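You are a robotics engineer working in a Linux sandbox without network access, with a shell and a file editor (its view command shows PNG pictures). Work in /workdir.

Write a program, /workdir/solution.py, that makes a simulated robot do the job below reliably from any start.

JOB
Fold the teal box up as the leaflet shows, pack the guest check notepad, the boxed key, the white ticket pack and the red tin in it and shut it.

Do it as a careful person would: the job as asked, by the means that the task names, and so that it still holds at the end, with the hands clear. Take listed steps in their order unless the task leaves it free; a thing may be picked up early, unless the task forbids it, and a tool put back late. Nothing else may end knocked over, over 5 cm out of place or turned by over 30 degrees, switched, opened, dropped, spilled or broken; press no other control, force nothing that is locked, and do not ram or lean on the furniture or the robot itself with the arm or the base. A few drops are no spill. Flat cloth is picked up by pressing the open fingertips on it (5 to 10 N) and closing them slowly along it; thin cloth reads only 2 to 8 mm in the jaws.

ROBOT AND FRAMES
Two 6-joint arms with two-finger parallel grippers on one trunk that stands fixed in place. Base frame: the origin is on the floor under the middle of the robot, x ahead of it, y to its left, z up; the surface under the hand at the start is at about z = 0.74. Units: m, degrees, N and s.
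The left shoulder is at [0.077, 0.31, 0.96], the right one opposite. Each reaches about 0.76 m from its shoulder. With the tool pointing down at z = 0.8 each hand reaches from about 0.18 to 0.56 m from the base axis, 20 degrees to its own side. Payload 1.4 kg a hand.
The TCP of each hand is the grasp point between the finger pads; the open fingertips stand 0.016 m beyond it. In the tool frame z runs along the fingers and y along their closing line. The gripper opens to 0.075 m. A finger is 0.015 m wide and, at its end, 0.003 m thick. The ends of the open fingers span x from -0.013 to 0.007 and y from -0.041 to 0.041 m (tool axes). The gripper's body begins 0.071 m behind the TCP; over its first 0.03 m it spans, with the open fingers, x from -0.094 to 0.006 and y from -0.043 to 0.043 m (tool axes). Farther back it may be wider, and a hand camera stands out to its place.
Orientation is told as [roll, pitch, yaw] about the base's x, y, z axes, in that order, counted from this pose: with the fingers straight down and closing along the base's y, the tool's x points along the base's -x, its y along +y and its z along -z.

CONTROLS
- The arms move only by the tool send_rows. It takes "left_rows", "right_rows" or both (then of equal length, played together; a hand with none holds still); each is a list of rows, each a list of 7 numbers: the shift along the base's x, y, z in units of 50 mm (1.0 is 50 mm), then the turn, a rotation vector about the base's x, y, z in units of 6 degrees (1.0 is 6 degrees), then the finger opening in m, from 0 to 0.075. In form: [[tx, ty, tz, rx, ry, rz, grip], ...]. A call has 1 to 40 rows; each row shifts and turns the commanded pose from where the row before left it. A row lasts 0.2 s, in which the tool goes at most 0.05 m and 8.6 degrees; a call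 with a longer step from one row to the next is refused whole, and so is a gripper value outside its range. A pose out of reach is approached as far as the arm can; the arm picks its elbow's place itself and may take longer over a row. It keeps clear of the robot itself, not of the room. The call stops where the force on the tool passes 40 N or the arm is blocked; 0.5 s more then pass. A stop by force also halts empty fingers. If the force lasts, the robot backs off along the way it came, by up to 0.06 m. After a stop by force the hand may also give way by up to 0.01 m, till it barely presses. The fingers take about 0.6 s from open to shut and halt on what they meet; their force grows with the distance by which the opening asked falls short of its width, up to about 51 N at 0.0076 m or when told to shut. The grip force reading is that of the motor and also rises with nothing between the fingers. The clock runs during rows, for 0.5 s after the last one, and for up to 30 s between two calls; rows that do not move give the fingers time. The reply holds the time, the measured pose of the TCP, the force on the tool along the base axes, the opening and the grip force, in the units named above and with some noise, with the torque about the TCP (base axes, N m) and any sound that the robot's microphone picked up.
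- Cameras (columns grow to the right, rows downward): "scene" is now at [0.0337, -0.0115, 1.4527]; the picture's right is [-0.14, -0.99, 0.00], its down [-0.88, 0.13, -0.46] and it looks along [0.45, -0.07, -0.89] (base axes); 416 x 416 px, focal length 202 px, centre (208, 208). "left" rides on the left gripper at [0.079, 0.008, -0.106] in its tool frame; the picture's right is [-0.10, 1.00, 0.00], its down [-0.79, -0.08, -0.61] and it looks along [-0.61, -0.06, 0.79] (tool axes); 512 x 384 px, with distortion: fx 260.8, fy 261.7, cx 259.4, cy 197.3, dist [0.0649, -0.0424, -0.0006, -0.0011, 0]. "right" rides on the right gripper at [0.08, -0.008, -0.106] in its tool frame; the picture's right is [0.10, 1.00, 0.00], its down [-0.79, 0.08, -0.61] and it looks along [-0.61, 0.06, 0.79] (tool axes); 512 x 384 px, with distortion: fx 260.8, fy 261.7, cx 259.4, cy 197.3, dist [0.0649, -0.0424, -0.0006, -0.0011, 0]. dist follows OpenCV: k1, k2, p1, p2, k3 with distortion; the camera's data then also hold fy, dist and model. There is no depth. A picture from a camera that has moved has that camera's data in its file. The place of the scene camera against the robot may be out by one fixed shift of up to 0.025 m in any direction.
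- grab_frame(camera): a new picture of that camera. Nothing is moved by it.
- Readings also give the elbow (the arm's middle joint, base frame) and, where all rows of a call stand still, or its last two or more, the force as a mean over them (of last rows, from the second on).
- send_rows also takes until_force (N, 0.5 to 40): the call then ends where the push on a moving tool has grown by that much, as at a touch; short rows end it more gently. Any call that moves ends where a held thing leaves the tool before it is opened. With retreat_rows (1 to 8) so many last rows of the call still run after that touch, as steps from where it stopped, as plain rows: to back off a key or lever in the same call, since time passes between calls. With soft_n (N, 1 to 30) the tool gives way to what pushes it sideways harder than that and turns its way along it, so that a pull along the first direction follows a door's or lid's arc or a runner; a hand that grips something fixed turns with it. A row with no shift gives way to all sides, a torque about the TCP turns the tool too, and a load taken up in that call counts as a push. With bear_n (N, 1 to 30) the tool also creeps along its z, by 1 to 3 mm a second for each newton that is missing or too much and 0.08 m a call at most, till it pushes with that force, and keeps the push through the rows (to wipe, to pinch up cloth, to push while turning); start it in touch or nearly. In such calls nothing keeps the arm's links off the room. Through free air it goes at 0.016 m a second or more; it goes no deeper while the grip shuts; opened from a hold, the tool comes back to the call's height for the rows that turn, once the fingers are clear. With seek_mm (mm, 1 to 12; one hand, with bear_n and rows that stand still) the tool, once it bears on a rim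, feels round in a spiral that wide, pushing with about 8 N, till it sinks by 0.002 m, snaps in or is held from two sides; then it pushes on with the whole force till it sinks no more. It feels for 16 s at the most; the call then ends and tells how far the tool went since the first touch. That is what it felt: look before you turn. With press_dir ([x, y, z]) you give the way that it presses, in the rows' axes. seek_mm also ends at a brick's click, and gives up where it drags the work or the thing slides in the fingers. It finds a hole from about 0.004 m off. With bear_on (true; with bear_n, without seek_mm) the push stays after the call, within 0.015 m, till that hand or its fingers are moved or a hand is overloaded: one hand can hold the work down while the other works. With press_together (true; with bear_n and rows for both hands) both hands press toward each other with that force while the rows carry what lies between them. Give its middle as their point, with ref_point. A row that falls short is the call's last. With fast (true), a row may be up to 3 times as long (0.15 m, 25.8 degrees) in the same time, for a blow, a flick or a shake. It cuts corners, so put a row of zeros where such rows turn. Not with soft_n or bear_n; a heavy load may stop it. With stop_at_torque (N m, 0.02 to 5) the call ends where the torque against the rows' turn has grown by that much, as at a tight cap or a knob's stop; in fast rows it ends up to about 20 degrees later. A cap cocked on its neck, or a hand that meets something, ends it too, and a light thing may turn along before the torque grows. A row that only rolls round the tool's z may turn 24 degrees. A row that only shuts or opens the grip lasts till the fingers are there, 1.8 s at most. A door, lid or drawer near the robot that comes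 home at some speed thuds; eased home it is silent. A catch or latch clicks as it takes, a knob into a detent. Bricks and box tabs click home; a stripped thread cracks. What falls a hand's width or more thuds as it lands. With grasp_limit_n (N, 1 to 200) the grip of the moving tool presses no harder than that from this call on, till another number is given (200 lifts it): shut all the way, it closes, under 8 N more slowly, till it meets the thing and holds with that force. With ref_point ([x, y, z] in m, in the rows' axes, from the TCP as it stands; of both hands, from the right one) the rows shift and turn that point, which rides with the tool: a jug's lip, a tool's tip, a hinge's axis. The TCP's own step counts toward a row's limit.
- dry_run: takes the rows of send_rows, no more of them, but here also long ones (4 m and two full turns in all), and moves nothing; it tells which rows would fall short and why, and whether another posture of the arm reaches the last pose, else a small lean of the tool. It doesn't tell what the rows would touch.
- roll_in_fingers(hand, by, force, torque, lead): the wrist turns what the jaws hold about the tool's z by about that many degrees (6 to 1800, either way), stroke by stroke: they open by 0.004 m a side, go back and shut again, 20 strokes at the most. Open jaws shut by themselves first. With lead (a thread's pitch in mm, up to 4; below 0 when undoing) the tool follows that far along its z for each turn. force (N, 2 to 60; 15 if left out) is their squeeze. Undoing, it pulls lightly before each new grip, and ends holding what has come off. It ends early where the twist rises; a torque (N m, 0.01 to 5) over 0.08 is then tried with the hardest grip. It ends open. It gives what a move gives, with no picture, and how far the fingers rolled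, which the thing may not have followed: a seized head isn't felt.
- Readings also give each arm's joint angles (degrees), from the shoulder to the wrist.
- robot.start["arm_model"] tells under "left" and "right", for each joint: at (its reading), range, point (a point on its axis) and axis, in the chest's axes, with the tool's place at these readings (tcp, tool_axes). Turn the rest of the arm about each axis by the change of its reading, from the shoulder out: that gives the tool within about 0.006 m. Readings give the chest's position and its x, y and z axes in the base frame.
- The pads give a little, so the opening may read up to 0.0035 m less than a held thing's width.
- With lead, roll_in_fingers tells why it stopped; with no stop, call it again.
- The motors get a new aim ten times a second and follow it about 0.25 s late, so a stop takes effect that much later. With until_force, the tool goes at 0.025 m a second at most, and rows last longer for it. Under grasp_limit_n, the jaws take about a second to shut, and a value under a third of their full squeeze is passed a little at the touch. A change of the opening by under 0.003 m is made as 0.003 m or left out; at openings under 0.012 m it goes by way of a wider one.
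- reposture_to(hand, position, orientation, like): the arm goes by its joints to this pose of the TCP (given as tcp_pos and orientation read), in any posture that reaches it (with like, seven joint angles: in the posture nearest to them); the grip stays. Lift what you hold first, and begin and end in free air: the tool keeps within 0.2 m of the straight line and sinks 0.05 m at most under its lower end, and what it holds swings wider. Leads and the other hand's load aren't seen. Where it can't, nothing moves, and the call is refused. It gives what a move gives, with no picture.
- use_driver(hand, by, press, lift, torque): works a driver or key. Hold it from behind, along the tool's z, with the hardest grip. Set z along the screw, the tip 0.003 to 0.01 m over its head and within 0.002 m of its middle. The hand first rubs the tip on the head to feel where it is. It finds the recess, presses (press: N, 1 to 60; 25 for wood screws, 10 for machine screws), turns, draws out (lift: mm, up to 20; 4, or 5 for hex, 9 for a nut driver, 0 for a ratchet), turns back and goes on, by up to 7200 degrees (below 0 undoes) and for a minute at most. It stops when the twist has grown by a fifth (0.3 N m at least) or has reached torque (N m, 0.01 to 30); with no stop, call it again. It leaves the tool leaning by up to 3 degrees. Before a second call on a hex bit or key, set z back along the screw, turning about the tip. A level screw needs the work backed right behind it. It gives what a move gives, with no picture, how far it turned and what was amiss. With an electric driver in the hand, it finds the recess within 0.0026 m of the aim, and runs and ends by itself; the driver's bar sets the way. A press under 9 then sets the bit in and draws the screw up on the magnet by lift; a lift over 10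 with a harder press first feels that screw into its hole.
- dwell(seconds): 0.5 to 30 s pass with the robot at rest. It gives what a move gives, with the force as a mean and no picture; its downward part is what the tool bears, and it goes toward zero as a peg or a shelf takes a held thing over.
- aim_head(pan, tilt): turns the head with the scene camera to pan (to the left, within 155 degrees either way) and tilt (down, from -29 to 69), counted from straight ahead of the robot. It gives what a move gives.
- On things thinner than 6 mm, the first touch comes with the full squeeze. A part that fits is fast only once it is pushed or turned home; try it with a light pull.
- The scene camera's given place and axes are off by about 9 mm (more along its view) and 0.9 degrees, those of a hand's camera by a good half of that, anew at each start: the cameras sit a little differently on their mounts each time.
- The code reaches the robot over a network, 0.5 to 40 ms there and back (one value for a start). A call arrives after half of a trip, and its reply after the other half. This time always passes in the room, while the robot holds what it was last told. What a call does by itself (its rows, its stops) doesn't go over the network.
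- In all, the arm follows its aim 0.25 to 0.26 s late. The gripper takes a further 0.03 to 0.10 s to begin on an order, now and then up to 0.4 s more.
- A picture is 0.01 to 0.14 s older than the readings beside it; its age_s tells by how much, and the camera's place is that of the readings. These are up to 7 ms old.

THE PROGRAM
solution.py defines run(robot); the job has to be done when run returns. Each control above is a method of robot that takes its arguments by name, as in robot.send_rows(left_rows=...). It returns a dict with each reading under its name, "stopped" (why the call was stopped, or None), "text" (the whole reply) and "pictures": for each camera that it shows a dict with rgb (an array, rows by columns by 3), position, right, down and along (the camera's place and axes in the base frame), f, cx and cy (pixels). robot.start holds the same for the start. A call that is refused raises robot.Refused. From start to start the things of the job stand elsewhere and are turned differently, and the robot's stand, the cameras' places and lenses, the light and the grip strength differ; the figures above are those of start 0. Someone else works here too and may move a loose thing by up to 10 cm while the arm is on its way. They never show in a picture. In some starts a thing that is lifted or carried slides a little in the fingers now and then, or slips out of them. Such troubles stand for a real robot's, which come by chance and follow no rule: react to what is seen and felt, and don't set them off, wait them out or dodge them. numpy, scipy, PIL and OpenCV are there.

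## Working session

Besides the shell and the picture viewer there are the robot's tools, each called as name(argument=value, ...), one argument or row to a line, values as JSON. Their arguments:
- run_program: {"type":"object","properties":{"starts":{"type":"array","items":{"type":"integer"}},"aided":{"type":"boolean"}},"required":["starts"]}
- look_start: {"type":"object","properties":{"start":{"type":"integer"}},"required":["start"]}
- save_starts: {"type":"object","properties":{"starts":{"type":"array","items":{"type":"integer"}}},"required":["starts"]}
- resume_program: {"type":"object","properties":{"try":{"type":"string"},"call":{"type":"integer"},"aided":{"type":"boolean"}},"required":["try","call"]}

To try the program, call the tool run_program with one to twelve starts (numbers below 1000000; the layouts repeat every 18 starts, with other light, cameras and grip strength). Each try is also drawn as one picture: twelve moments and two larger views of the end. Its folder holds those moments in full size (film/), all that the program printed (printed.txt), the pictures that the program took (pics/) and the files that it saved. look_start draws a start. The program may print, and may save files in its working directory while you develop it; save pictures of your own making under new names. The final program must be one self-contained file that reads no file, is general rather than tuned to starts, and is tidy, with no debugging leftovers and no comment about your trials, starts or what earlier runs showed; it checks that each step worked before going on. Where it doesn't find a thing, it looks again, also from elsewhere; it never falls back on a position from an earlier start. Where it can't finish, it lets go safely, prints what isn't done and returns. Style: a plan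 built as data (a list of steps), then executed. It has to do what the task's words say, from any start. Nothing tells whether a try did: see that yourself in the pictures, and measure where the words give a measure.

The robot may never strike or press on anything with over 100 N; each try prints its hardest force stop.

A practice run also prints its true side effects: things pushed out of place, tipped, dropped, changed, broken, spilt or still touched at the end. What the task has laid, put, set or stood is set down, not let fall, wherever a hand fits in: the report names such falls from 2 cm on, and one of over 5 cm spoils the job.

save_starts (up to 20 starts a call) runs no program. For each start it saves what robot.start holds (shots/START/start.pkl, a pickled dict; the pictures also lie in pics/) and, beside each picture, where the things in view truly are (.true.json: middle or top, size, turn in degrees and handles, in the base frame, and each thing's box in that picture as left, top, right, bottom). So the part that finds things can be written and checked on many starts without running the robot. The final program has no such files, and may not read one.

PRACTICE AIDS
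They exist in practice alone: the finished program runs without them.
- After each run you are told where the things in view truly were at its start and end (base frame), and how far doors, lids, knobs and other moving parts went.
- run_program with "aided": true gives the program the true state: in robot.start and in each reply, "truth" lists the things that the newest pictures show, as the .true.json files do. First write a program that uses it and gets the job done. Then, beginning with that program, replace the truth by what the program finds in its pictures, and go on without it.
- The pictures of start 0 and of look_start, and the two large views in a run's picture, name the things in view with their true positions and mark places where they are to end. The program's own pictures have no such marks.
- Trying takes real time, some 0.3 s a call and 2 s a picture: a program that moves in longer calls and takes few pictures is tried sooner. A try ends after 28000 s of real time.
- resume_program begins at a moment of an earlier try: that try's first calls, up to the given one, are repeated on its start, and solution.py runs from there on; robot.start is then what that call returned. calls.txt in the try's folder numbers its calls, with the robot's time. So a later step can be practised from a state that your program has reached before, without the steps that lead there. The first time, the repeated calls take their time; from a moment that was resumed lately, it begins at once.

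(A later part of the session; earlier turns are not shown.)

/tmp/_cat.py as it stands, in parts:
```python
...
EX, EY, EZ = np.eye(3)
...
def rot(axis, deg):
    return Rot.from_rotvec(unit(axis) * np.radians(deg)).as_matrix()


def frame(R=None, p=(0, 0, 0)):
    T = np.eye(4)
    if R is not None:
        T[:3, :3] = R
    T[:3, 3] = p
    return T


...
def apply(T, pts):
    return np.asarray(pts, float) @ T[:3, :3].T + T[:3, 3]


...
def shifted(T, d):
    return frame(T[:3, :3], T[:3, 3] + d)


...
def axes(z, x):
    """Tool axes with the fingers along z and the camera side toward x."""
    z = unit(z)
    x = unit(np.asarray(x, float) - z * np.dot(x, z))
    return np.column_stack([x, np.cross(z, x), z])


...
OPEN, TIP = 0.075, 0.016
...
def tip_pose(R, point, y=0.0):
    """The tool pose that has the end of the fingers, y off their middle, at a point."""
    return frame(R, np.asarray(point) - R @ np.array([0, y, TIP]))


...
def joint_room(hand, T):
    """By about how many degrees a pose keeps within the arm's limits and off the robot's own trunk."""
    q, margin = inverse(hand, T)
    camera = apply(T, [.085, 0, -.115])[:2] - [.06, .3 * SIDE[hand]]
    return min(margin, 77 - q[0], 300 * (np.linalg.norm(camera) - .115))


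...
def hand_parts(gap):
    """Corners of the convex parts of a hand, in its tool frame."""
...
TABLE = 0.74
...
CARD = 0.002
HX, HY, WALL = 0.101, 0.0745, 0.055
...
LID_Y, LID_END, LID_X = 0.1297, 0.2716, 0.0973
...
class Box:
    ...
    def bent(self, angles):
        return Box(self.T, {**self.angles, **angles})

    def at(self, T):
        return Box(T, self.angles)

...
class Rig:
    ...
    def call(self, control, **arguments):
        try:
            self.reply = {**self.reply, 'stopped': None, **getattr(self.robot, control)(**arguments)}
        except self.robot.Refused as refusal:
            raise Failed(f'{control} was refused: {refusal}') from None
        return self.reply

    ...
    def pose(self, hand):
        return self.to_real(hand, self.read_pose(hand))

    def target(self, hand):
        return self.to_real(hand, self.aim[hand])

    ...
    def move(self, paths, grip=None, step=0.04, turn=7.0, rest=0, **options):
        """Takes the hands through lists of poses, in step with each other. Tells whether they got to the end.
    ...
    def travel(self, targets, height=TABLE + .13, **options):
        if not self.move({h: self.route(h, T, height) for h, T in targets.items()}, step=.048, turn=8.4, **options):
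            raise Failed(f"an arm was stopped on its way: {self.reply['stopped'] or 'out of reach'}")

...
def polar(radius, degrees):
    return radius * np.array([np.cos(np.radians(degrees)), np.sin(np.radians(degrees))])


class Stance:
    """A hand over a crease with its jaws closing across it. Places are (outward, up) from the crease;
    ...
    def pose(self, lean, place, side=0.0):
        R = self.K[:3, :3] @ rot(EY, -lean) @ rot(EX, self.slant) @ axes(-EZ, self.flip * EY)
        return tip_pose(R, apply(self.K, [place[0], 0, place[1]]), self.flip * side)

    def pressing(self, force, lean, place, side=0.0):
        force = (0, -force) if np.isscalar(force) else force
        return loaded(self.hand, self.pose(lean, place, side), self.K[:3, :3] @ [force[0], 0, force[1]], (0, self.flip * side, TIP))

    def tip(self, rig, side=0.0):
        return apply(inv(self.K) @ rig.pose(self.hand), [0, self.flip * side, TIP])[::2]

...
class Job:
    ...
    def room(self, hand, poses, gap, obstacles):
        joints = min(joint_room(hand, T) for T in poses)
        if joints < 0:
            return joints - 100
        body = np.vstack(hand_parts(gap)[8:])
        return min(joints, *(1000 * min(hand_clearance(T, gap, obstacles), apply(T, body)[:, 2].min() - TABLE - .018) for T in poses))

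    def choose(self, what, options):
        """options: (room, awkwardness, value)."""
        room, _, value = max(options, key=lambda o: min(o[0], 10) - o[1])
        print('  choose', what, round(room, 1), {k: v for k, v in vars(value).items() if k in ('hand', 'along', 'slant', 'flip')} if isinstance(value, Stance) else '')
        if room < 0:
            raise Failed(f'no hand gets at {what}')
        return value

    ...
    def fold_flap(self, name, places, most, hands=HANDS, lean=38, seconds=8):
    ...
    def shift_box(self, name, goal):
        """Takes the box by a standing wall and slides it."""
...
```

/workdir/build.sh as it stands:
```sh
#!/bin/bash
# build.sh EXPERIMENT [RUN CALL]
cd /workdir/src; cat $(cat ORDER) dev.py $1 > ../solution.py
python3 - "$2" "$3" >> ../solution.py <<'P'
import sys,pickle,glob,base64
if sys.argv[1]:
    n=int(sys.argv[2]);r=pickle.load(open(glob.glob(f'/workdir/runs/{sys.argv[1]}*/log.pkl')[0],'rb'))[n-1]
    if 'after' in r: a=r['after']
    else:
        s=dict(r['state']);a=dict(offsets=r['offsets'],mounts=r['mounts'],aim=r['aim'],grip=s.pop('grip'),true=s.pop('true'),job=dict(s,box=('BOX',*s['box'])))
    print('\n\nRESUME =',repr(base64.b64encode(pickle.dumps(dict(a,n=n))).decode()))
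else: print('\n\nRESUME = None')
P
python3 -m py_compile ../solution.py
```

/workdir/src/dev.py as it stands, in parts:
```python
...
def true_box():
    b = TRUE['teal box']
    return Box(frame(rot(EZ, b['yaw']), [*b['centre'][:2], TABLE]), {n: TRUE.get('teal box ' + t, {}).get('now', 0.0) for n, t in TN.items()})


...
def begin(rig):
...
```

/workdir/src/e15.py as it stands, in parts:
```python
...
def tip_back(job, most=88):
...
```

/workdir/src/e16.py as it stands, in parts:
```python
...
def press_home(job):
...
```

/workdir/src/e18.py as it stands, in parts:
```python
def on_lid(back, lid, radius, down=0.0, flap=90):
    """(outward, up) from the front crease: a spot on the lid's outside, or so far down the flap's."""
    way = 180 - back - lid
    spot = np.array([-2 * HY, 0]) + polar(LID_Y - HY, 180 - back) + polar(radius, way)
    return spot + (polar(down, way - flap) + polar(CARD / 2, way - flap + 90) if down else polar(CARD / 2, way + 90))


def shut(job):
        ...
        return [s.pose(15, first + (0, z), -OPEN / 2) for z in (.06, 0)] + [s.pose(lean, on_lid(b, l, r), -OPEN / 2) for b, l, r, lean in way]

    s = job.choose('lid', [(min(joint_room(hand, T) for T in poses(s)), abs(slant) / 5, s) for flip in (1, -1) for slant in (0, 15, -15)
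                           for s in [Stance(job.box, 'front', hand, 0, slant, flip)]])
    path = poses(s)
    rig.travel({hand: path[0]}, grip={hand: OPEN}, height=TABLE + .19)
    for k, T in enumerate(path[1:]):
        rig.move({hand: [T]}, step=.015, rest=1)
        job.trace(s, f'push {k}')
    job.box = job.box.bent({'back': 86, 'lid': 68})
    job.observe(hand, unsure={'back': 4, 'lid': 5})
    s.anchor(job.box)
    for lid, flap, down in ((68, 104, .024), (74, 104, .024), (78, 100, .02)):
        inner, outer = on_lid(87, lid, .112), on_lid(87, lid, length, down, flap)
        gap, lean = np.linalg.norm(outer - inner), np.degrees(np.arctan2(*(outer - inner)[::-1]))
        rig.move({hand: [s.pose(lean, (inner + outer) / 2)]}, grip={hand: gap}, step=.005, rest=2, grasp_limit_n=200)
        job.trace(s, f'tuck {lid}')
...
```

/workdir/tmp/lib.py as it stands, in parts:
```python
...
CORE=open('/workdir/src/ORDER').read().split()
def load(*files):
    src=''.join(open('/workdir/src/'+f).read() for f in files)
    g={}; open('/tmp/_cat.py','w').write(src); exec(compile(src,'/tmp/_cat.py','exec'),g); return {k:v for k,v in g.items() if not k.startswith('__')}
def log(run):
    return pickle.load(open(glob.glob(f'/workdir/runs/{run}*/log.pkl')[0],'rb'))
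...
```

View /workdir/runs/048_start0/film.png

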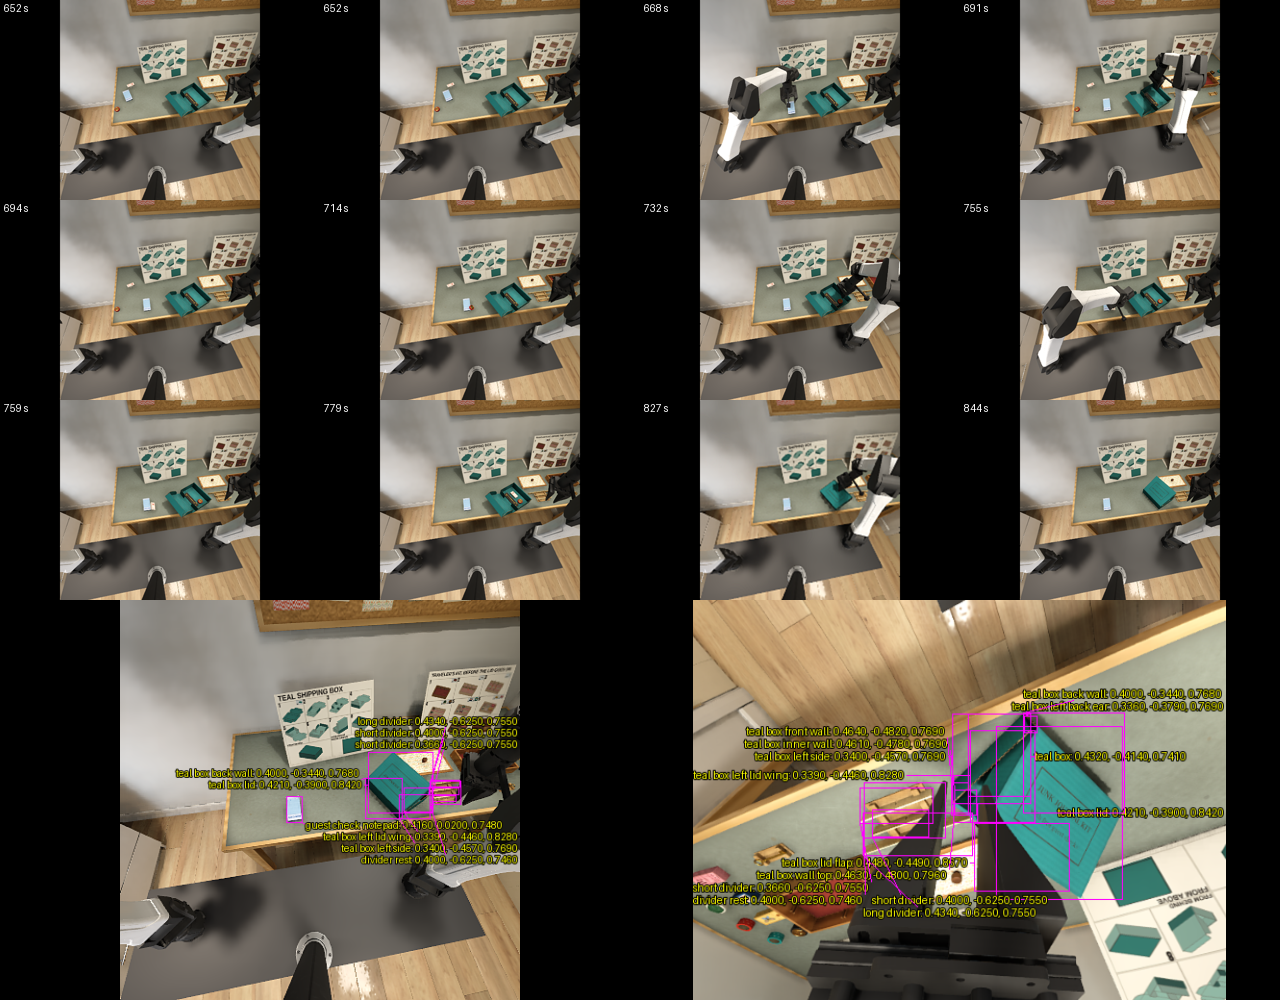

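View /workdir/tmp/a.png

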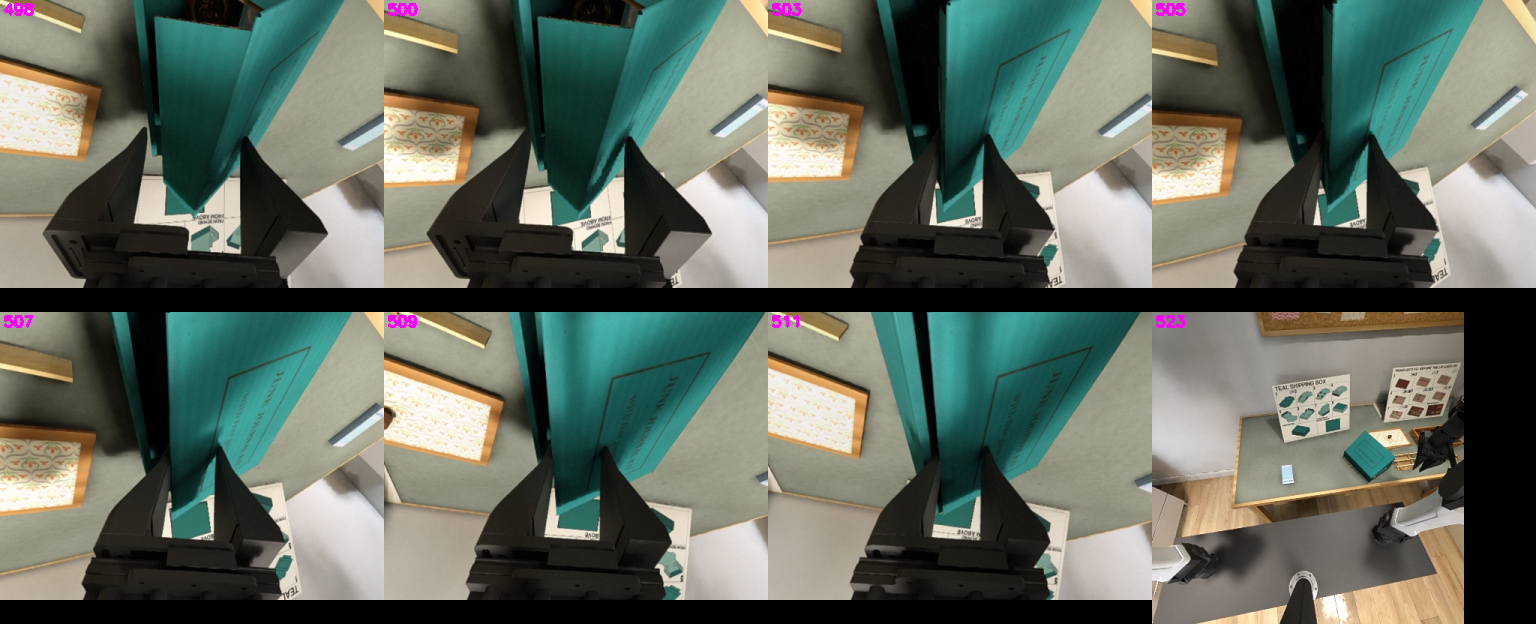

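```bash
cd /workdir && cat > src/e19.py <<'E'


def on_lid(lid, radius, down=0.0, flap=90, back=90):
    """(outward, up) from the front crease: a spot on the lid's outside, or so far down the flap's."""
    way = 180 - back - lid
    spot = np.array([-2 * HY, 0]) + polar(LID_Y - HY, 180 - back) + polar(radius, way)
    return spot + (polar(down, way - flap) + polar(CARD / 2, way - flap + 90) if down else polar(CARD / 2, way + 90))


def span(s, inner, outer):
    return s.pose(np.degrees(np.arctan2(*(outer - inner)[::-1])), (inner + outer) / 2), min(np.linalg.norm(outer - inner), OPEN)


def tuck(job, s, steps):
    rig, hand = job.rig, s.hand
    length = LID_END - LID_Y
    radius = np.linalg.norm(s.tip(rig, -rig.gap(hand) / 2) - on_lid(0, 0))
    print('radius', radius)
    for lid, flap, down in steps:
        T, gap = span(s, on_lid(lid, radius), on_lid(lid, length, down, flap))
        rig.move({hand: [T]}, grip={hand: gap}, step=.005, rest=2, grasp_limit_n=200)
        job.trace(s, f'tuck {lid} {flap}')
    for outer in ((.003, .072), (.015, .085)):
        T, gap = span(s, on_lid(lid, radius), np.array(outer))
        rig.move({hand: [T]}, grip={hand: gap}, step=.01, rest=2)
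        job.trace(s, 'let go')
    for lid in (82, 86, 90):
        rig.move({hand: [s.pose(12, on_lid(lid, radius), -gap / 2)]}, step=.005, rest=2)
        job.trace(s, f'lower {lid}')
    rig.move({hand: [s.pressing(5, 12, on_lid(lid, radius), -gap / 2)]}, step=.005, rest=2)
    job.trace(s, 'press')
    rig.call('dwell', seconds=10)
    for z in (0, .005, .012, .06):
        rig.move({hand: [s.pose(12, on_lid(90, radius) + (0, z), -gap / 2)]}, step=.01, rest=2)
        job.trace(s, f'off {z}')
    for _ in range(2):
        rig.call('dwell', seconds=10)
        job.trace(s, 'waited')


def main(rig):
    job = begin(rig)
    job.box = true_box().at(job.shift @ true_box().T)
    s = Stance(job.box, 'front', 'right', 0, 15, -1)
    job.box = job.box.bent({'back': 0, 'lid': 0, 'flap': 0, 'wing-': 0, 'wing+': 0})
    tuck(job, s, ((64, 93, .028), (67, 106, .028), (72, 106, .028), (76, 104, .024)))
E
./build.sh e19.py 048 500 && python3 tmp/mock.py 048 500 | head -8
```

```text
radius 0.10050830547296301
   #502 front tuck 64 93 [-59 100 -10  92] lean -9.3 gap 50.2 0.2 F [-2  0  0] -0.0 back:90 lid:60 flap:93 wing-:91 wing+:95 [0.422, -0.389]
   #504 front tuck 67 106 [-57  95 -14  83] lean -16.1 gap 44.7 0.2 F [-2  0  0] -0.0 back:90 lid:60 flap:93 wing-:91 wing+:95 [0.422, -0.389]
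   #506 front tuck 72 106 [-54  87 -12  71] lean -21.1 gap 44.7 0.2 F [-2  0  0] -0.0 back:90 lid:60 flap:93 wing-:91 wing+:95 [0.422, -0.389]
   #508 front tuck 76 104 [-52  80 -10  66] lean -19.9 gap 44.0 0.2 F [-2  0  0] -0.0 back:90 lid:60 flap:93 wing-:91 wing+:95 [0.422, -0.389]
   #510 front let go [-52  80   3  72] lean -8.8 gap 55.4 0.2 F [-2  0  0] -0.0 back:90 lid:60 flap:93 wing-:91 wing+:95 [0.422, -0.389]
   #512 front let go [-52  80  15  85] lean 3.9 gap 66.9 0.2 F [-2  0  0] -0.0 back:90 lid:60 flap:93 wing-:91 wing+:95 [0.422, -0.389]
   #514 front lower 82 [-50  70  16  84] lean 12.0 gap 66.9 0.2 F [-2  0  0] -0.0 back:90 lid:60 flap:93 wing-:91 wing+:95 [0.422, -0.389]
```

resume_program(
  try="048_start0",
  call=500,
  aided=true,
)

```text
start 0: the program ran to its end; ended at 846 s after 33 calls; force stops 0; side effects: order box lid is still touched; picture: runs/049_start0/film.png
truly, at the start (base frame, m): teal box middle [0.442, -0.293, 0.741], turned -3.0 degrees; guest check notepad middle [0.525, 0.176, 0.748], turned 109.0 degrees; teal box inside top [0.442, -0.292, 0.742], turned -3.0 degrees; boxed key middle [0.41, 0.143, 0.748], turned -101.0 degrees; white ticket pack middle [0.635, 0.149, 0.748], turned 20.0 degrees; red tin middle [0.408, 0.257, 0.748], turned 173.0 degrees; teal box left back ear middle [0.318, -0.186, 0.741], turned to 0.0 degrees (shut 90.0, open 0.0); teal box left lid wing middle [0.332, -0.084, 0.741], turned to 0.0 degrees (shut 90.0, open 0.0); teal box left side middle [0.313, -0.288, 0.741], turned to 0.0 degrees (shut 90.0, open 0.0); teal box back wall middle [0.446, -0.191, 0.741], turned to -0.0 degrees (shut 90.0, open 0.0); teal box lid middle [0.451, -0.093, 0.741], turned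 to 0.0 degrees (shut 90.0, open 0.0); teal box left front ear middle [0.309, -0.389, 0.741], turned to -0.0 degrees (shut 90.0, open 0.0); teal box lid flap middle [0.455, 0.001, 0.741], turned to -0.0 degrees (shut 90.0, open 0.0); teal box front wall middle [0.437, -0.396, 0.741], turned to -0.0 degrees (shut 90.0, open 0.0); teal box right back ear middle [0.575, -0.198, 0.741], turned to 0.0 degrees (shut 90.0, open 0.0); teal box right lid wing middle [0.57, -0.095, 0.741], turned to 0.0 degrees (shut 90.0, open 0.0)
truly, at the end (base frame, m): teal box middle [0.424, -0.395, 0.741], turned 24.0 degrees; guest check notepad middle [0.416, 0.02, 0.748], turned 90.0 degrees; white ticket pack middle [0.449, -0.401, 0.75], turned 114.0 degrees; red tin middle [0.38, -0.43, 0.75], turned 140.0 degrees; teal box lid flap middle [0.445, -0.442, 0.844], turned to 101.0 degrees (shut 90.0, open 0.0); teal box lid middle [0.417, -0.379, 0.831], turned to 65.1 degrees (shut 90.0, open 0.0); teal box wall top middle [0.453, -0.461, 0.796], turned to 88.0 degrees (shut 90.0, open 0.0); teal box inner wall middle [0.452, -0.459, 0.769], turned to 91.2 degrees (shut 90.0, open 0.0); teal box front wall middle [0.454, -0.463, 0.769], turned to 89.5 degrees (shut 90.0, open 0.0); teal box left lid wing middle [0.334, -0.43, 0.814], turned to 91.4 degrees (shut 90.0, open 0.0); teal box left side middle [0.331, -0.435, 0.769], turned to 89.4 degrees (shut 90.0, open 0.0); teal box right side middle [0.517, -0.354, 0.769], turned to 89.4 degrees (shut 90.0, open 0.0); teal box back wall middle [0.393, -0.324, 0.768], turned to 85.2 degrees (shut 90.0, open 0.0); long divider middle [0.434, -0.625, 0.755], turned -90.0 degrees; short divider middle [0.4, -0.625, 0.755], turned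 -90.0 degrees; divider rest middle [0.4, -0.625, 0.746], turned -90.0 degrees
truly, parts that move: teal box left back ear turns from 90 (shut) to 0 (open) degrees: 0 at the start, 0 to 89.5 on the way, 89.5 at the end; teal box left lid wing turns from 90 (shut) to 0 (open) degrees: 0 at the start, 0 to 91.4 on the way, 91.4 at the end; teal box left side turns from 90 (shut) to 0 (open) degrees: 0 at the start, 0 to 89.5 on the way, 89.4 at the end; teal box back wall turns from 90 (shut) to 0 (open) degrees: -0 at the start, -0 to 90.4 on the way, 85.2 at the end; teal box lid turns from 90 (shut) to 0 (open) degrees: 0 at the start, -1.2 to 92.6 on the way, 65.1 at the end; teal box left front ear turns from 90 (shut) to 0 (open) degrees: -0 at the start, -0 to -0 on the way, -0 at the end; teal box lid flap turns from 90 (shut) to 0 (open) degrees: -0 at the start, -0 to 114.4 on the way, 101 at the end; teal box front wall turns from 90 (shut) to 0 (open) degrees: -0 at the start, -0 to 89.5 on the way, 89.5 at the end
radius 0.10051982625612635
   #502 front tuck 64 93 [-58 100  -9  91] lean -10.1 gap 49.9 0.1 F [2 1 1] -0.0 back:90 lid:65 flap:102 wing-:91 wing+:95 [0.424, -0.395]
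   #504 front tuck 67 106 [-56  97 -13  85] lean -15.7 gap 45.0 0.2 F [0 1 1] 0.0 back:89 lid:67 flap:113 wing-:91 wing+:95 [0.424, -0.395]
   #506 front tuck 72 106 [-54  89 -12  72] lean -21.2 gap 45.0 0.6 F [ 0 -1  1] -0.0 back:88 lid:74 flap:113 wing-:91 wing+:95 [0.424, -0.395]
   #508 front tuck 76 104 [-53  82 -12  67] lean -20.6 gap 44.0 1.1 F [ 0 -1  0] 0.0 back:88 lid:77 flap:114 wing-:91 wing+:95 [0.424, -0.395]
   #510 front let go [-53  79   1  69] lean -9.9 gap 55.2 0.1 F [1 1 1] 0.0 back:90 lid:77 flap:101 wing-:91 wing+:95 [0.424, -0.395]
   #512 front let go [-55  79  12  82] lean 2.2 gap 67.0 0.1 F [0 1 1] 0.1 back:90 lid:76 flap:101 wing-:91 wing+:95 [0.424, -0.395]
   #514 front lower 82 [-53  68  13  81] lean 10.7 gap 67.0 0.1 F [0 1 1] 0.0 back:90 lid:83 flap:101 wing-:91 wing+:95 [0.424, -0.395]
   #516 front lower 86 [-52  65  14  78] lean 10.9 gap 67.0 0.0 F [1 0 1] 0.1 back:90 lid:85 flap:101 wing-:91 wing+:95 [0.424, -0.395]
   #518 front lower 90 [-51  58  15  71] lean 11.0 gap 67.0 0.1 F [0 1 1] 0.1 back:90 lid:90 flap:101 wing-:91 wing+:95 [0.424, -0.395]
   #520 front press [-52  53  14  66] lean 10.9 gap 67.0 0.1 F [0 1 3] 0.1 back:90 lid:92 flap:101 wing-:91 wing+:95 [0.424, -0.395]
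   #523 front off 0 [-51  54  15  67] lean 11.0 gap 67.3 0.4 F [ 0 -1  0] -0.0 back:90 lid:92 flap:101 wing-:91 wing+:95 [0.424, -0.395]
   #525 front off 0.005 [-51  57  15  70] lean 10.9 gap 67.3 0.3 F [ 0  1 -1] 0.0 back:90 lid:91 flap:101 wing-:91 wing+:95 [0.424, -0.395]
   #527 front off 0.012 [-52  65  14  78] lean 11.0 gap 67.3 0.1 F [0 0 0] 0.0 back:90 lid:86 flap:101 wing-:91 wing+:95 [0.424, -0.395]
   #529 front off 0.06 [-52 112  14 125] lean 10.9 gap 67.0 0.0 F [1 1 0] -0.0 back:85 lid:65 flap:101 wing-:91 wing+:95 [0.424, -0.395]
   #531 front waited [-52 112  14 125] lean 10.9 gap 67.0 0.0 F [0 0 0] 0.0 back:85 lid:65 flap:101 wing-:91 wing+:95 [0.424, -0.395]
   #533 front waited [-52 113  14 125] lean 10.9 gap 67.0 0.1 F [0 1 0] -0.0 back:85 lid:65 flap:101 wing-:91 wing+:95 [0.424, -0.395]
```

```bash
cd /workdir && cat > src/e20.py <<'E'


def main(rig):
    job = begin(rig)
    hand = 'right'
    s = Stance(true_box().at(job.shift @ true_box().T), 'front', 'right', 0, 15, -1)
    T = rig.target(hand)
    for seconds in (120, 0, 0, 0):
        for _ in range(seconds // 30):
            rig.call('dwell', seconds=30)
        rig.move({hand: [shifted(T, .09 * EZ)]}, step=.01, rest=3)
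        job.trace(s, f'off after {seconds}')
        if true_box().angles['lid'] < 70:
            break
        rig.move({hand: [T]}, step=.01, rest=3)
    rig.call('dwell', seconds=30)
    job.trace(s, 'waited')
E
./build.sh e20.py 049 520; python3 - <<'P'
import sys; sys.path.insert(0,'tmp')
from lib import *
for run in ('042','044','045','046','048'):
    L=log(run); last=None
    for i,r in enumerate(L):
        if r.get('true'):
            T=r['true']; v=tuple(round(T.get('teal box '+n,{}).get('now',0),1) for n in ('left lid wing','right lid wing','lid flap','back wall','lid'))
            if last is None or max(abs(a-b) for a,b in zip(v,last))>.5: print(run,i+1,r['clock'],v,r['stack'][1:4]); last=v
P
```

```text
042 237 420.2 (0.3, 0.1, 1.3, -0.1, -0.0) ['observe', '_obs', 'shift_box']
042 247 436.9 (13.9, 0.2, 1.3, -0.1, 0.1) ['pry', 'lift_edge', 'take_panel']
042 268 454.7 (87.6, 0.3, 0.8, -0.1, 0.1) ['climb', 'take_panel', 'fold_flap']
042 270 458.2 (156.9, 0.3, 0.8, -0.1, 0.0) ['bend', 'fold_flap', 'main']
042 275 471.2 (92.2, 0.3, 0.8, -0.0, 0.0) ['observe', '_obs', 'fold_flap']
042 285 485.6 (92.0, 13.1, 0.8, -0.1, 0.1) ['pry', 'lift_edge', 'take_panel']
042 295 494.6 (91.6, 89.6, 0.7, -0.2, 0.1) ['climb', 'take_panel', 'fold_flap']
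042 297 497.6 (91.6, 166.1, 0.7, -0.0, 0.0) ['bend', 'fold_flap', 'main']
042 302 510.6 (91.6, 95.1, 0.7, -0.0, 0.0) ['observe', '_obs', 'fold_flap']
042 312 521.3 (91.6, 95.1, 37.6, -0.1, 0.0) ['pry', 'lift_edge', 'take_panel']
042 314 523.8 (91.5, 95.1, 13.3, 0.0, -0.0) ['observe', '_obs', 'lift_edge']
042 322 530.4 (91.5, 95.1, 88.8, -0.1, 0.0) ['climb', 'take_panel', 'fold_flap']
042 324 533.8 (91.5, 95.1, 169.2, -0.0, -0.0) ['bend', 'fold_flap', 'main']
042 326 542.4 (91.5, 95.1, 169.9, -0.0, -0.0) ['bend', 'fold_flap', 'main']
042 329 546.9 (91.5, 95.1, 92.9, -0.0, 0.0) ['observe', '_obs', 'fold_flap']
044 336 558.1 (91.5, 95.1, 92.9, 0.0, 0.0) ['observe', '_obs', 'shift_box']
044 341 562.5 (91.5, 95.1, 92.9, -1.0, 0.0) ['tip_back', 'main', 'run']
044 343 564.3 (91.5, 95.1, 92.9, 21.9, 0.0) ['tip_back', 'main', 'run']
044 345 566.3 (91.5, 95.1, 92.9, 56.2, -0.3) ['tip_back', 'main', 'run']
044 347 568.7 (91.5, 95.1, 92.9, 88.2, -0.3) ['tip_back', 'main', 'run']
044 351 584.9 (91.5, 95.1, 92.9, 34.2, -0.6) ['tip_back', 'main', 'run']
045 358 593.6 (91.5, 95.1, 92.9, 34.2, -0.7) ['heel', 'press_home', 'main']
045 375 611.5 (91.4, 95.1, 92.9, 33.6, -0.7) ['main', 'run', '<module>']
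045 386 626.8 (91.4, 95.1, 92.9, 33.0, -1.0) ['observe', '_obs', 'main']
046 389 629.1 (91.4, 95.1, 92.9, 33.0, -1.0) ['locate', 'main', 'run']
048 407 651.7 (91.4, 95.0, 92.9, 33.0, -1.2) ['locate', 'pack', 'main']
048 490 785.4 (91.4, 95.0, 92.9, 47.5, 0.4) ['shut', 'main', 'run']
048 492 787.2 (91.4, 95.0, 92.9, 66.2, 2.8) ['shut', 'main', 'run']
048 494 789.2 (91.4, 95.0, 92.9, 88.2, 5.6) ['shut', 'main', 'run']
048 496 791.0 (91.4, 95.0, 92.9, 90.4, 32.8) ['shut', 'main', 'run']
048 498 792.4 (91.4, 95.0, 92.9, 90.4, 51.4) ['shut', 'main', 'run']
048 500 793.6 (91.4, 95.0, 92.9, 90.4, 59.6) ['shut', 'main', 'run']
048 503 795.3 (91.4, 95.0, 126.0, 89.9, 65.1) ['shut', 'main', 'run']
048 505 796.9 (91.4, 95.0, 125.8, 88.0, 71.6) ['shut', 'main', 'run']
048 507 798.3 (91.4, 95.0, 128.2, 88.3, 76.7) ['shut', 'main', 'run']
048 509 799.9 (91.4, 95.0, 125.0, 85.8, 68.6) ['shut', 'main', 'run']
048 511 801.1 (90.8, 95.0, 148.2, 87.6, 90.7) ['shut', 'main', 'run']
048 513 802.9 (90.8, 95.0, 148.8, 87.6, 90.7) ['shut', 'main', 'run']
048 520 831.5 (89.7, 95.0, 113.9, 83.2, 56.1) ['shut', 'main', 'run']
048 523 844.1 (89.7, 95.0, 102.0, 83.3, 56.2) ['observe', '_obs', 'shut']
```

resume_program(
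  try="049_start0",
  call=520,
  aided=true,
)

```text
start 0: the program ran to its end; ended at 964 s after 8 calls; force stops 0; side effects: none; picture: runs/050_start0/film.png
truly, at the start (base frame, m): teal box middle [0.442, -0.293, 0.741], turned -3.0 degrees; guest check notepad middle [0.525, 0.176, 0.748], turned 109.0 degrees; teal box inside top [0.442, -0.292, 0.742], turned -3.0 degrees; boxed key middle [0.41, 0.143, 0.748], turned -101.0 degrees; white ticket pack middle [0.635, 0.149, 0.748], turned 20.0 degrees; red tin middle [0.408, 0.257, 0.748], turned 173.0 degrees; teal box left back ear middle [0.318, -0.186, 0.741], turned to 0.0 degrees (shut 90.0, open 0.0); teal box left lid wing middle [0.332, -0.084, 0.741], turned to 0.0 degrees (shut 90.0, open 0.0); teal box left side middle [0.313, -0.288, 0.741], turned to 0.0 degrees (shut 90.0, open 0.0); teal box back wall middle [0.446, -0.191, 0.741], turned to -0.0 degrees (shut 90.0, open 0.0); teal box lid middle [0.451, -0.093, 0.741], turned to 0.0 degrees (shut 90.0, open 0.0); teal box left front ear middle [0.309, -0.389, 0.741], turned to -0.0 degrees (shut 90.0, open 0.0); teal box lid flap middle [0.455, 0.001, 0.741], turned to -0.0 degrees (shut 90.0, open 0.0); teal box front wall middle [0.437, -0.396, 0.741], turned to -0.0 degrees (shut 90.0, open 0.0); teal box right back ear middle [0.575, -0.198, 0.741], turned to 0.0 degrees (shut 90.0, open 0.0); teal box right lid wing middle [0.57, -0.095, 0.741], turned to 0.0 degrees (shut 90.0, open 0.0)
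truly, at the end (base frame, m): teal box middle [0.423, -0.395, 0.741], turned 24.0 degrees; guest check notepad middle [0.416, 0.02, 0.748], turned 90.0 degrees; teal box lid flap middle [0.442, -0.438, 0.854], turned to 101.1 degrees (shut 90.0, open 0.0); teal box lid middle [0.415, -0.376, 0.836], turned to 61.4 degrees (shut 90.0, open 0.0); teal box wall top middle [0.452, -0.461, 0.796], turned to 87.8 degrees (shut 90.0, open 0.0); teal box left lid wing middle [0.332, -0.428, 0.82], turned to 90.9 degrees (shut 90.0, open 0.0); teal box inner wall middle [0.451, -0.459, 0.769], turned to 91.4 degrees (shut 90.0, open 0.0); teal box front wall middle [0.453, -0.463, 0.769], turned to 89.5 degrees (shut 90.0, open 0.0); teal box left side middle [0.33, -0.435, 0.769], turned to 89.5 degrees (shut 90.0, open 0.0); teal box back wall middle [0.392, -0.324, 0.768], turned to 84.5 degrees (shut 90.0, open 0.0); teal box right side middle [0.516, -0.354, 0.769], turned to 89.5 degrees (shut 90.0, open 0.0); teal box left back ear middle [0.328, -0.357, 0.769], turned to 89.3 degrees (shut 90.0, open 0.0); long divider middle [0.434, -0.625, 0.755], turned -90.0 degrees; short divider middle [0.4, -0.625, 0.755], turned -90.0 degrees; short divider middle [0.366, -0.625, 0.755], turned -90.0 degrees; divider rest middle [0.4, -0.625, 0.746], turned -90.0 degrees
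truly, parts that move: teal box left back ear turns from 90 (shut) to 0 (open) degrees: 0 at the start, 0 to 89.3 on the way, 89.3 at the end; teal box left lid wing turns from 90 (shut) to 0 (open) degrees: 0 at the start, 0 to 91.4 on the way, 90.9 at the end; teal box left side turns from 90 (shut) to 0 (open) degrees: 0 at the start, 0 to 89.5 on the way, 89.5 at the end; teal box back wall turns from 90 (shut) to 0 (open) degrees: -0 at the start, -0 to 90.4 on the way, 84.5 at the end; teal box lid turns from 90 (shut) to 0 (open) degrees: 0 at the start, 0 to 92.6 on the way, 61.4 at the end; teal box left front ear turns from 90 (shut) to 0 (open) degrees: -0 at the start, -0 to -0 on the way, -0 at the end; teal box lid flap turns from 90 (shut) to 0 (open) degrees: -0 at the start, -0 to 114.4 on the way, 101.1 at the end; teal box front wall turns from 90 (shut) to 0 (open) degrees: -0 at the start, -0 to 89.5 on the way, 89.5 at the end
   #526 front off after 120 [-67 129  -1 140] lean 8.9 gap 67.0 0.1 F [ 0  0 -1] -0.0 back:84 lid:61 flap:101 wing-:91 wing+:95 [0.423, -0.395]
   #528 front waited [-67 130  -1 141] lean 9.0 gap 67.0 0.1 F [ 1  1 -1] -0.0 back:84 lid:61 flap:101 wing-:91 wing+:95 [0.423, -0.395]
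```

```bash
cd /workdir && cat > src/e21.py <<'E'


def on_lid(lid, radius, down=0.0, flap=90, back=90):
    """(outward, up) from the front crease: a spot on the lid's outside, or so far down the flap's."""
    way = 180 - back - lid
    spot = np.array([-2 * HY, 0]) + polar(LID_Y - HY, 180 - back) + polar(radius, way)
    return spot + (polar(down, way - flap) + polar(CARD / 2, way - flap + 90) if down else polar(CARD / 2, way + 90))


def span(s, inner, outer):
    return s.pose(np.degrees(np.arctan2(*(outer - inner)[::-1])), (inner + outer) / 2), min(np.linalg.norm(outer - inner), OPEN)


def glide(job, s, pairs, pieces=4):
    pairs = np.array(pairs)
    fine = [a + (b - a) * k for a, b in zip(pairs, pairs[1:]) for k in np.linspace(0, 1, pieces + 1)[1:]]
    path, gaps = zip(*(span(s, *pair) for pair in fine))
    job.rig.move({s.hand: path}, grip={s.hand: gaps}, rest=2, grasp_limit_n=200)


def brace(job):
    rig, hand = job.rig, 'left'
    options = []
    for lean, flip in itertools.product((45, 55, 62, 38), (1, -1)):
        R = job.box.T[:3, :3] @ rot(EX, -lean) @ axes(-EZ, flip * EY)
        T = tip_pose(R, apply(job.box.T, [0, HY + .001 + .006 * np.cos(np.radians(lean)), .036]))
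        away = shifted(T, job.box.T[:3, :3] @ [0, .03, .01])
        options.append((job.room(hand, [T, away], .06, np.zeros((0, 3))), abs(lean - 50) / 10 + (flip < 0), (away, T)))
    away, T = job.choose('brace', options)
    rig.travel({hand: away}, grip={hand: .06}, height=TABLE + .08)
    rig.move({hand: [T]}, step=.015, rest=1)


def shut(job, braced):
    rig, hand = job.rig, 'right'
    length, radius = LID_END - LID_Y, .116
    back = job.box.angles['back']
    way = [(45, 2, .125, 15), (65, 4, .122, 15), (88, 8, .12, 10), (90, 30, .118, 5), (90, 48, radius, 0), (90, 60, radius, -5)]
    first = on_lid(0, length, back=back) + (-.015, -.015)

    def poses(s):
        return [s.pose(15, first + (0, z), -OPEN / 2) for z in (.06, 0)] + [s.pose(lean, on_lid(l, r, back=b), -OPEN / 2) for b, l, r, lean in way]

    s = job.choose('lid', [(min(joint_room(hand, T) for T in poses(s)), abs(slant) / 5, s) for flip in (1, -1) for slant in (0, 15, -15)
                           for s in [Stance(job.box, 'front', hand, 0, slant, flip)]])
    path = poses(s)
    rig.travel({hand: path[0]}, grip={hand: OPEN}, height=TABLE + .19)
    for k, T in enumerate(path[1:]):
        rig.move({hand: [T]}, step=.015, rest=1)
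        job.trace(s, f'push {k}')
    if braced:
        brace(job)
        job.trace(s, 'braced')
    inner = on_lid(60, radius)
    pairs = [(inner, inner + polar(OPEN, -5))]
    pairs += [(on_lid(lid, radius), on_lid(lid, length, down, flap)) for lid, flap, down in ((62, 62, .036), (64, 85, .034), (66, 106, .032), (72, 106, .03), (76, 104, .026))]
    pairs += [(on_lid(76, radius), outer) for outer in ((.003, .074), (.02, .092))]
    for k in range(len(pairs) - 1):
        glide(job, s, pairs[k:k + 2])
        job.trace(s, f'tuck {k}')
    gap = rig.grip[hand]
    for lid in (82, 90):
        rig.move({hand: [s.pose(12, on_lid(lid, radius), -gap / 2)]}, step=.005, rest=2)
        job.trace(s, f'lower {lid}')
    rig.move({hand: [s.pressing(5, 12, on_lid(lid, radius), -gap / 2)]}, step=.005, rest=2)
    job.trace(s, 'press')
    rig.call('dwell', seconds=15)
    rig.move({hand: [s.pose(12, on_lid(90, radius) + (0, z), -gap / 2) for z in (0, .01, .09)]}, step=.01, rest=2)
    job.trace(s, 'off')
    if braced:
        rig.move({'left': [shifted(rig.target('left'), job.box.T[:3, :3] @ [0, .04, .02])]})
    for _ in range(3):
        rig.call('dwell', seconds=10)
        job.trace(s, 'waited')


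def main(rig):
    job = self = begin(rig)
    job.fold_flap('flap', (0, .02, -.02, .04), 106, ['right'], lean=16)
    job.shift_box('side-', frame(rot(EZ, 24), [.425, -.38, TABLE]))
    tip_back(job)
    press_home(job)
    shut(job, True)
E
./build.sh "e14.py e15.py e16.py e21.py" 042 303 && python3 tmp/mock.py 042 303 | grep -v '^   ' | head -30
```

```text
  choose flap 16.3 {'hand': 'right', 'along': 0, 'slant': 0, 'flip': 1}
  see #306 [ 0.413 -0.4  ] 2.8 share 0.72 err [0 1 0 0] flap:2/1
  see #316 [ 0.414 -0.4  ] 2.8 share 0.72 err [0 1 0 0] flap:2/1
  see #327 [ 0.414 -0.4  ] 2.8 share 0.71 err [0 1 0 0] flap:2/1
  see #336 [ 0.414 -0.4  ] 2.8 share 0.71 err [0 1 0 0] flap:2/1
  see #348 [ 0.414 -0.4  ] 2.8 share 0.71 err [0 1 0 0] flap:2/1
  see #358 [ 0.414 -0.4  ] 2.8 share 0.71 err [0 1 0 0] flap:2/1
  see #369 [ 0.414 -0.4  ] 2.8 share 0.71 err [0 1 0 0] flap:2/1
Traceback (most recent call last):
  File "solution.py", line 826, in take_panel
  File "solution.py", line 804, in lift_edge
Failed: the flap would not come off the table
```

```bash
cd /workdir && cat > src/t.py <<'E'


def main(rig):
    shut(begin(rig), True)
E
./build.sh "e14.py e15.py e16.py e21.py t.py" 048 485 && python3 tmp/mock.py 048 485 | cut -c1-90 | head -30; ./build.sh "e14.py e15.py e16.py e21.py" 042 303
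```

```text
  choose lid 16.5 {'hand': 'right', 'along': 0, 'slant': 0, 'flip': -1}
   #488 front push 0 [-330   92 -257  111] lean 15.0 gap 75.0 0.1 F [ 0  1 -1] 0.0  [0.419
   #490 front push 1 [-274  130 -202  149] lean 15.0 gap 75.0 0.1 F [ 0  1 -1] 0.0  [0.419
   #492 front push 2 [-217  164 -145  183] lean 15.0 gap 75.0 0.1 F [ 0  1 -1] 0.0  [0.419
   #494 front push 3 [-139  175  -66  188] lean 10.0 gap 75.0 0.1 F [ 0  1 -1] 0.0  [0.419
   #496 front push 4 [-91 158 -16 164] lean 5.0 gap 75.0 0.1 F [ 0  1 -1] 0.0  [0.419, -0.
   #498 front push 5 [-63 134  12 134] lean -0.0 gap 75.0 0.1 F [ 0  1 -1] 0.0  [0.419, -0
   #500 front push 6 [-49 114  26 108] lean -5.0 gap 75.0 0.1 F [ 0  1 -1] 0.0  [0.419, -0
  choose brace -1.9 
Traceback (most recent call last):
  File "solution.py", line 1273, in brace
    away, T = job.choose('brace', options)
              ~~~~~~~~~~^^^^^^^^^^^^^^^^^^
  File "solution.py", line 737, in choose
    raise Failed(f'no hand gets at {what}')
Failed: no hand gets at brace
```

```bash
cd /workdir && python3 - <<'P'
import sys; sys.path.insert(0,'tmp')
from lib import *
G=load(*CORE); globals().update(G)
for bx,by,yaw in ((.425,-.38,24),(.42,-.33,24),(.41,-.30,10),(.40,-.25,0),(.42,-.25,20)):
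  B=frame(rot(EZ,yaw),[bx,by,TABLE]); print(bx,by,yaw)
  for lean in (25,35,45,55):
    out=[]
    for flip in (1,-1):
      for sl in (-20,0,20):
        R = B[:3, :3] @ rot(EX, -lean) @rot(EY,sl)@ axes(-EZ, flip * EY)
        T = tip_pose(R, apply(B, [0, HY + .005, .036]))
        out.append((round(joint_room('left',T)),round(1000*(apply(T,np.vstack(hand_parts(.06)[8:]))[:,2].min()-TABLE))))
    print('  ',lean,out)
P
```

```text
0.425 -0.38 24
   25 [(-101, 78), (-100, 93), (-116, 78), (-72, 55), (-66, 73), (-79, 55)]
   35 [(-59, 55), (-56, 68), (-75, 55), (-62, 35), (-57, 52), (-51, 35)]
   45 [(-20, 30), (-16, 42), (-35, 30), (-62, 15), (-58, 30), (-52, 15)]
   55 [(10, 6), (17, 16), (11, 6), (-62, -4), (-58, 8), (-54, -4)]
0.42 -0.33 24
   25 [(-53, 78), (-55, 93), (-74, 78), (-61, 55), (-55, 73), (-48, 55)]
   35 [(-11, 55), (-11, 68), (-32, 55), (-61, 35), (-55, 52), (-48, 35)]
   45 [(12, 30), (19, 42), (19, 30), (-61, 15), (-56, 30), (-49, 15)]
   55 [(12, 6), (19, 16), (25, 6), (-61, -4), (-57, 8), (-51, -4)]
0.41 -0.3 10
   25 [(1, 78), (-34, 93), (-79, 78), (-43, 55), (-36, 73), (-29, 55)]
   35 [(16, 55), (19, 68), (-41, 55), (-44, 35), (-37, 52), (-27, 35)]
   45 [(17, 30), (24, 42), (3, 30), (-46, 15), (-40, 30), (-28, 15)]
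   55 [(18, 6), (25, 16), (31, 6), (-49, -4), (-43, 8), (-32, -4)]
0.4 -0.25 0
   25 [(19, 78), (10, 93), (-65, 78), (-28, 55), (-21, 73), (-12, 55)]
   35 [(21, 55), (27, 68), (-34, 55), (-30, 35), (-22, 52), (-8, 35)]
   45 [(23, 30), (29, 42), (4, 30), (-34, 15), (-24, 30), (-7, 15)]
   55 [(25, 6), (31, 16), (31, 6), (-38, -4), (-29, 8), (-9, -4)]
0.42 -0.25 20
   25 [(16, 78), (22, 93), (-24, 78), (-52, 55), (-45, 73), (-36, 55)]
   35 [(17, 55), (24, 68), (27, 55), (-52, 35), (-46, 52), (-36, 35)]
   45 [(18, 30), (25, 42), (31, 30), (-53, 15), (-47, 30), (-38, 15)]
   55 [(18, 6), (26, 16), (33, 6), (-55, -4), (-49, 8), (-41, -4)]
```

```bash
cd /workdir && sed -i 's/(45, 55, 62, 38), (1, -1)/(45, 50, 53, 38), (1, -1)/; s/np.cos(np.radians(lean)), .036\])/np.cos(np.radians(lean)), .04])/; s/shut(job, True)/shut(job, False)/' src/e21.py && ./build.sh "e14.py e15.py e16.py e21.py t.py" 048 485 && python3 tmp/mock.py 048 485 | cut -c1-90 | tail -18; ./build.sh "e14.py e15.py e16.py e21.py" 042 303
```

```text
   #498 front push 5 [-63 134  12 134] lean -0.0 gap 75.0 0.1 F [ 0  1 -1] 0.0  [0.419, -0
   #500 front push 6 [-49 114  26 108] lean -5.0 gap 75.0 0.1 F [ 0  1 -1] 0.0  [0.419, -0
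  choose brace 11.7 
   #503 front braced [-49 114  26 108] lean -5.0 gap 75.0 0.1 F [ 0  1 -1] 0.0  [0.419, -0
   #505 front tuck 0 [-47 111   7 103] lean -8.5 gap 54.3 0.1 F [ 0  1 -1] 0.0  [0.419, -0
   #507 front tuck 1 [-24  94  20  80] lean -18.1 gap 45.8 0.1 F [ 0  1 -1] 0.0  [0.419, -
   #509 front tuck 2 [ 2 19 36  5] lean -21.9 gap 36.8 0.1 F [ 0  1 -1] 0.0  [0.419, -0.38
   #511 front tuck 3 [  0   1  32 -14] lean -24.4 gap 35.4 0.1 F [ 0  1 -1] 0.0  [0.419, -
   #513 front tuck 4 [  0  -1  31 -14] lean -24.0 gap 33.5 0.1 F [ 0  1 -1] 0.0  [0.419, -
   #515 front tuck 5 [-37  84   3  74] lean -14.5 gap 41.0 0.1 F [ 0  1 -1] 0.0  [0.419, -
   #517 front tuck 6 [-37  84  20  92] lean 7.8 gap 57.2 0.1 F [ 0  1 -1] 0.0  [0.419, -0.
   #519 front lower 82 [-34  72  22  84] lean 12.0 gap 57.2 0.1 F [ 0  1 -1] 0.0  [0.419, 
   #521 front lower 90 [-33  56  23  68] lean 12.0 gap 57.2 0.1 F [ 0  1 -1] 0.0  [0.419, 
   #523 front press [-39  44  17  54] lean 10.3 gap 57.2 0.1 F [ 0  1 -1] 0.0  [0.419, -0.
   #526 front off [-33 146  23 158] lean 12.0 gap 57.2 0.1 F [ 0  1 -1] 0.0  [0.419, -0.38
   #529 front waited [-33 146  23 158] lean 12.0 gap 57.2 0.1 F [ 0  1 -1] 0.0  [0.419, -0
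   #531 front waited [-33 146  23 158] lean 12.0 gap 57.2 0.1 F [ 0  1 -1] 0.0  [0.419, -0
   #533 front waited [-33 146  23 158] lean 12.0 gap 57.2 0.1 F [ 0  1 -1] 0.0  [0.419, -0
```

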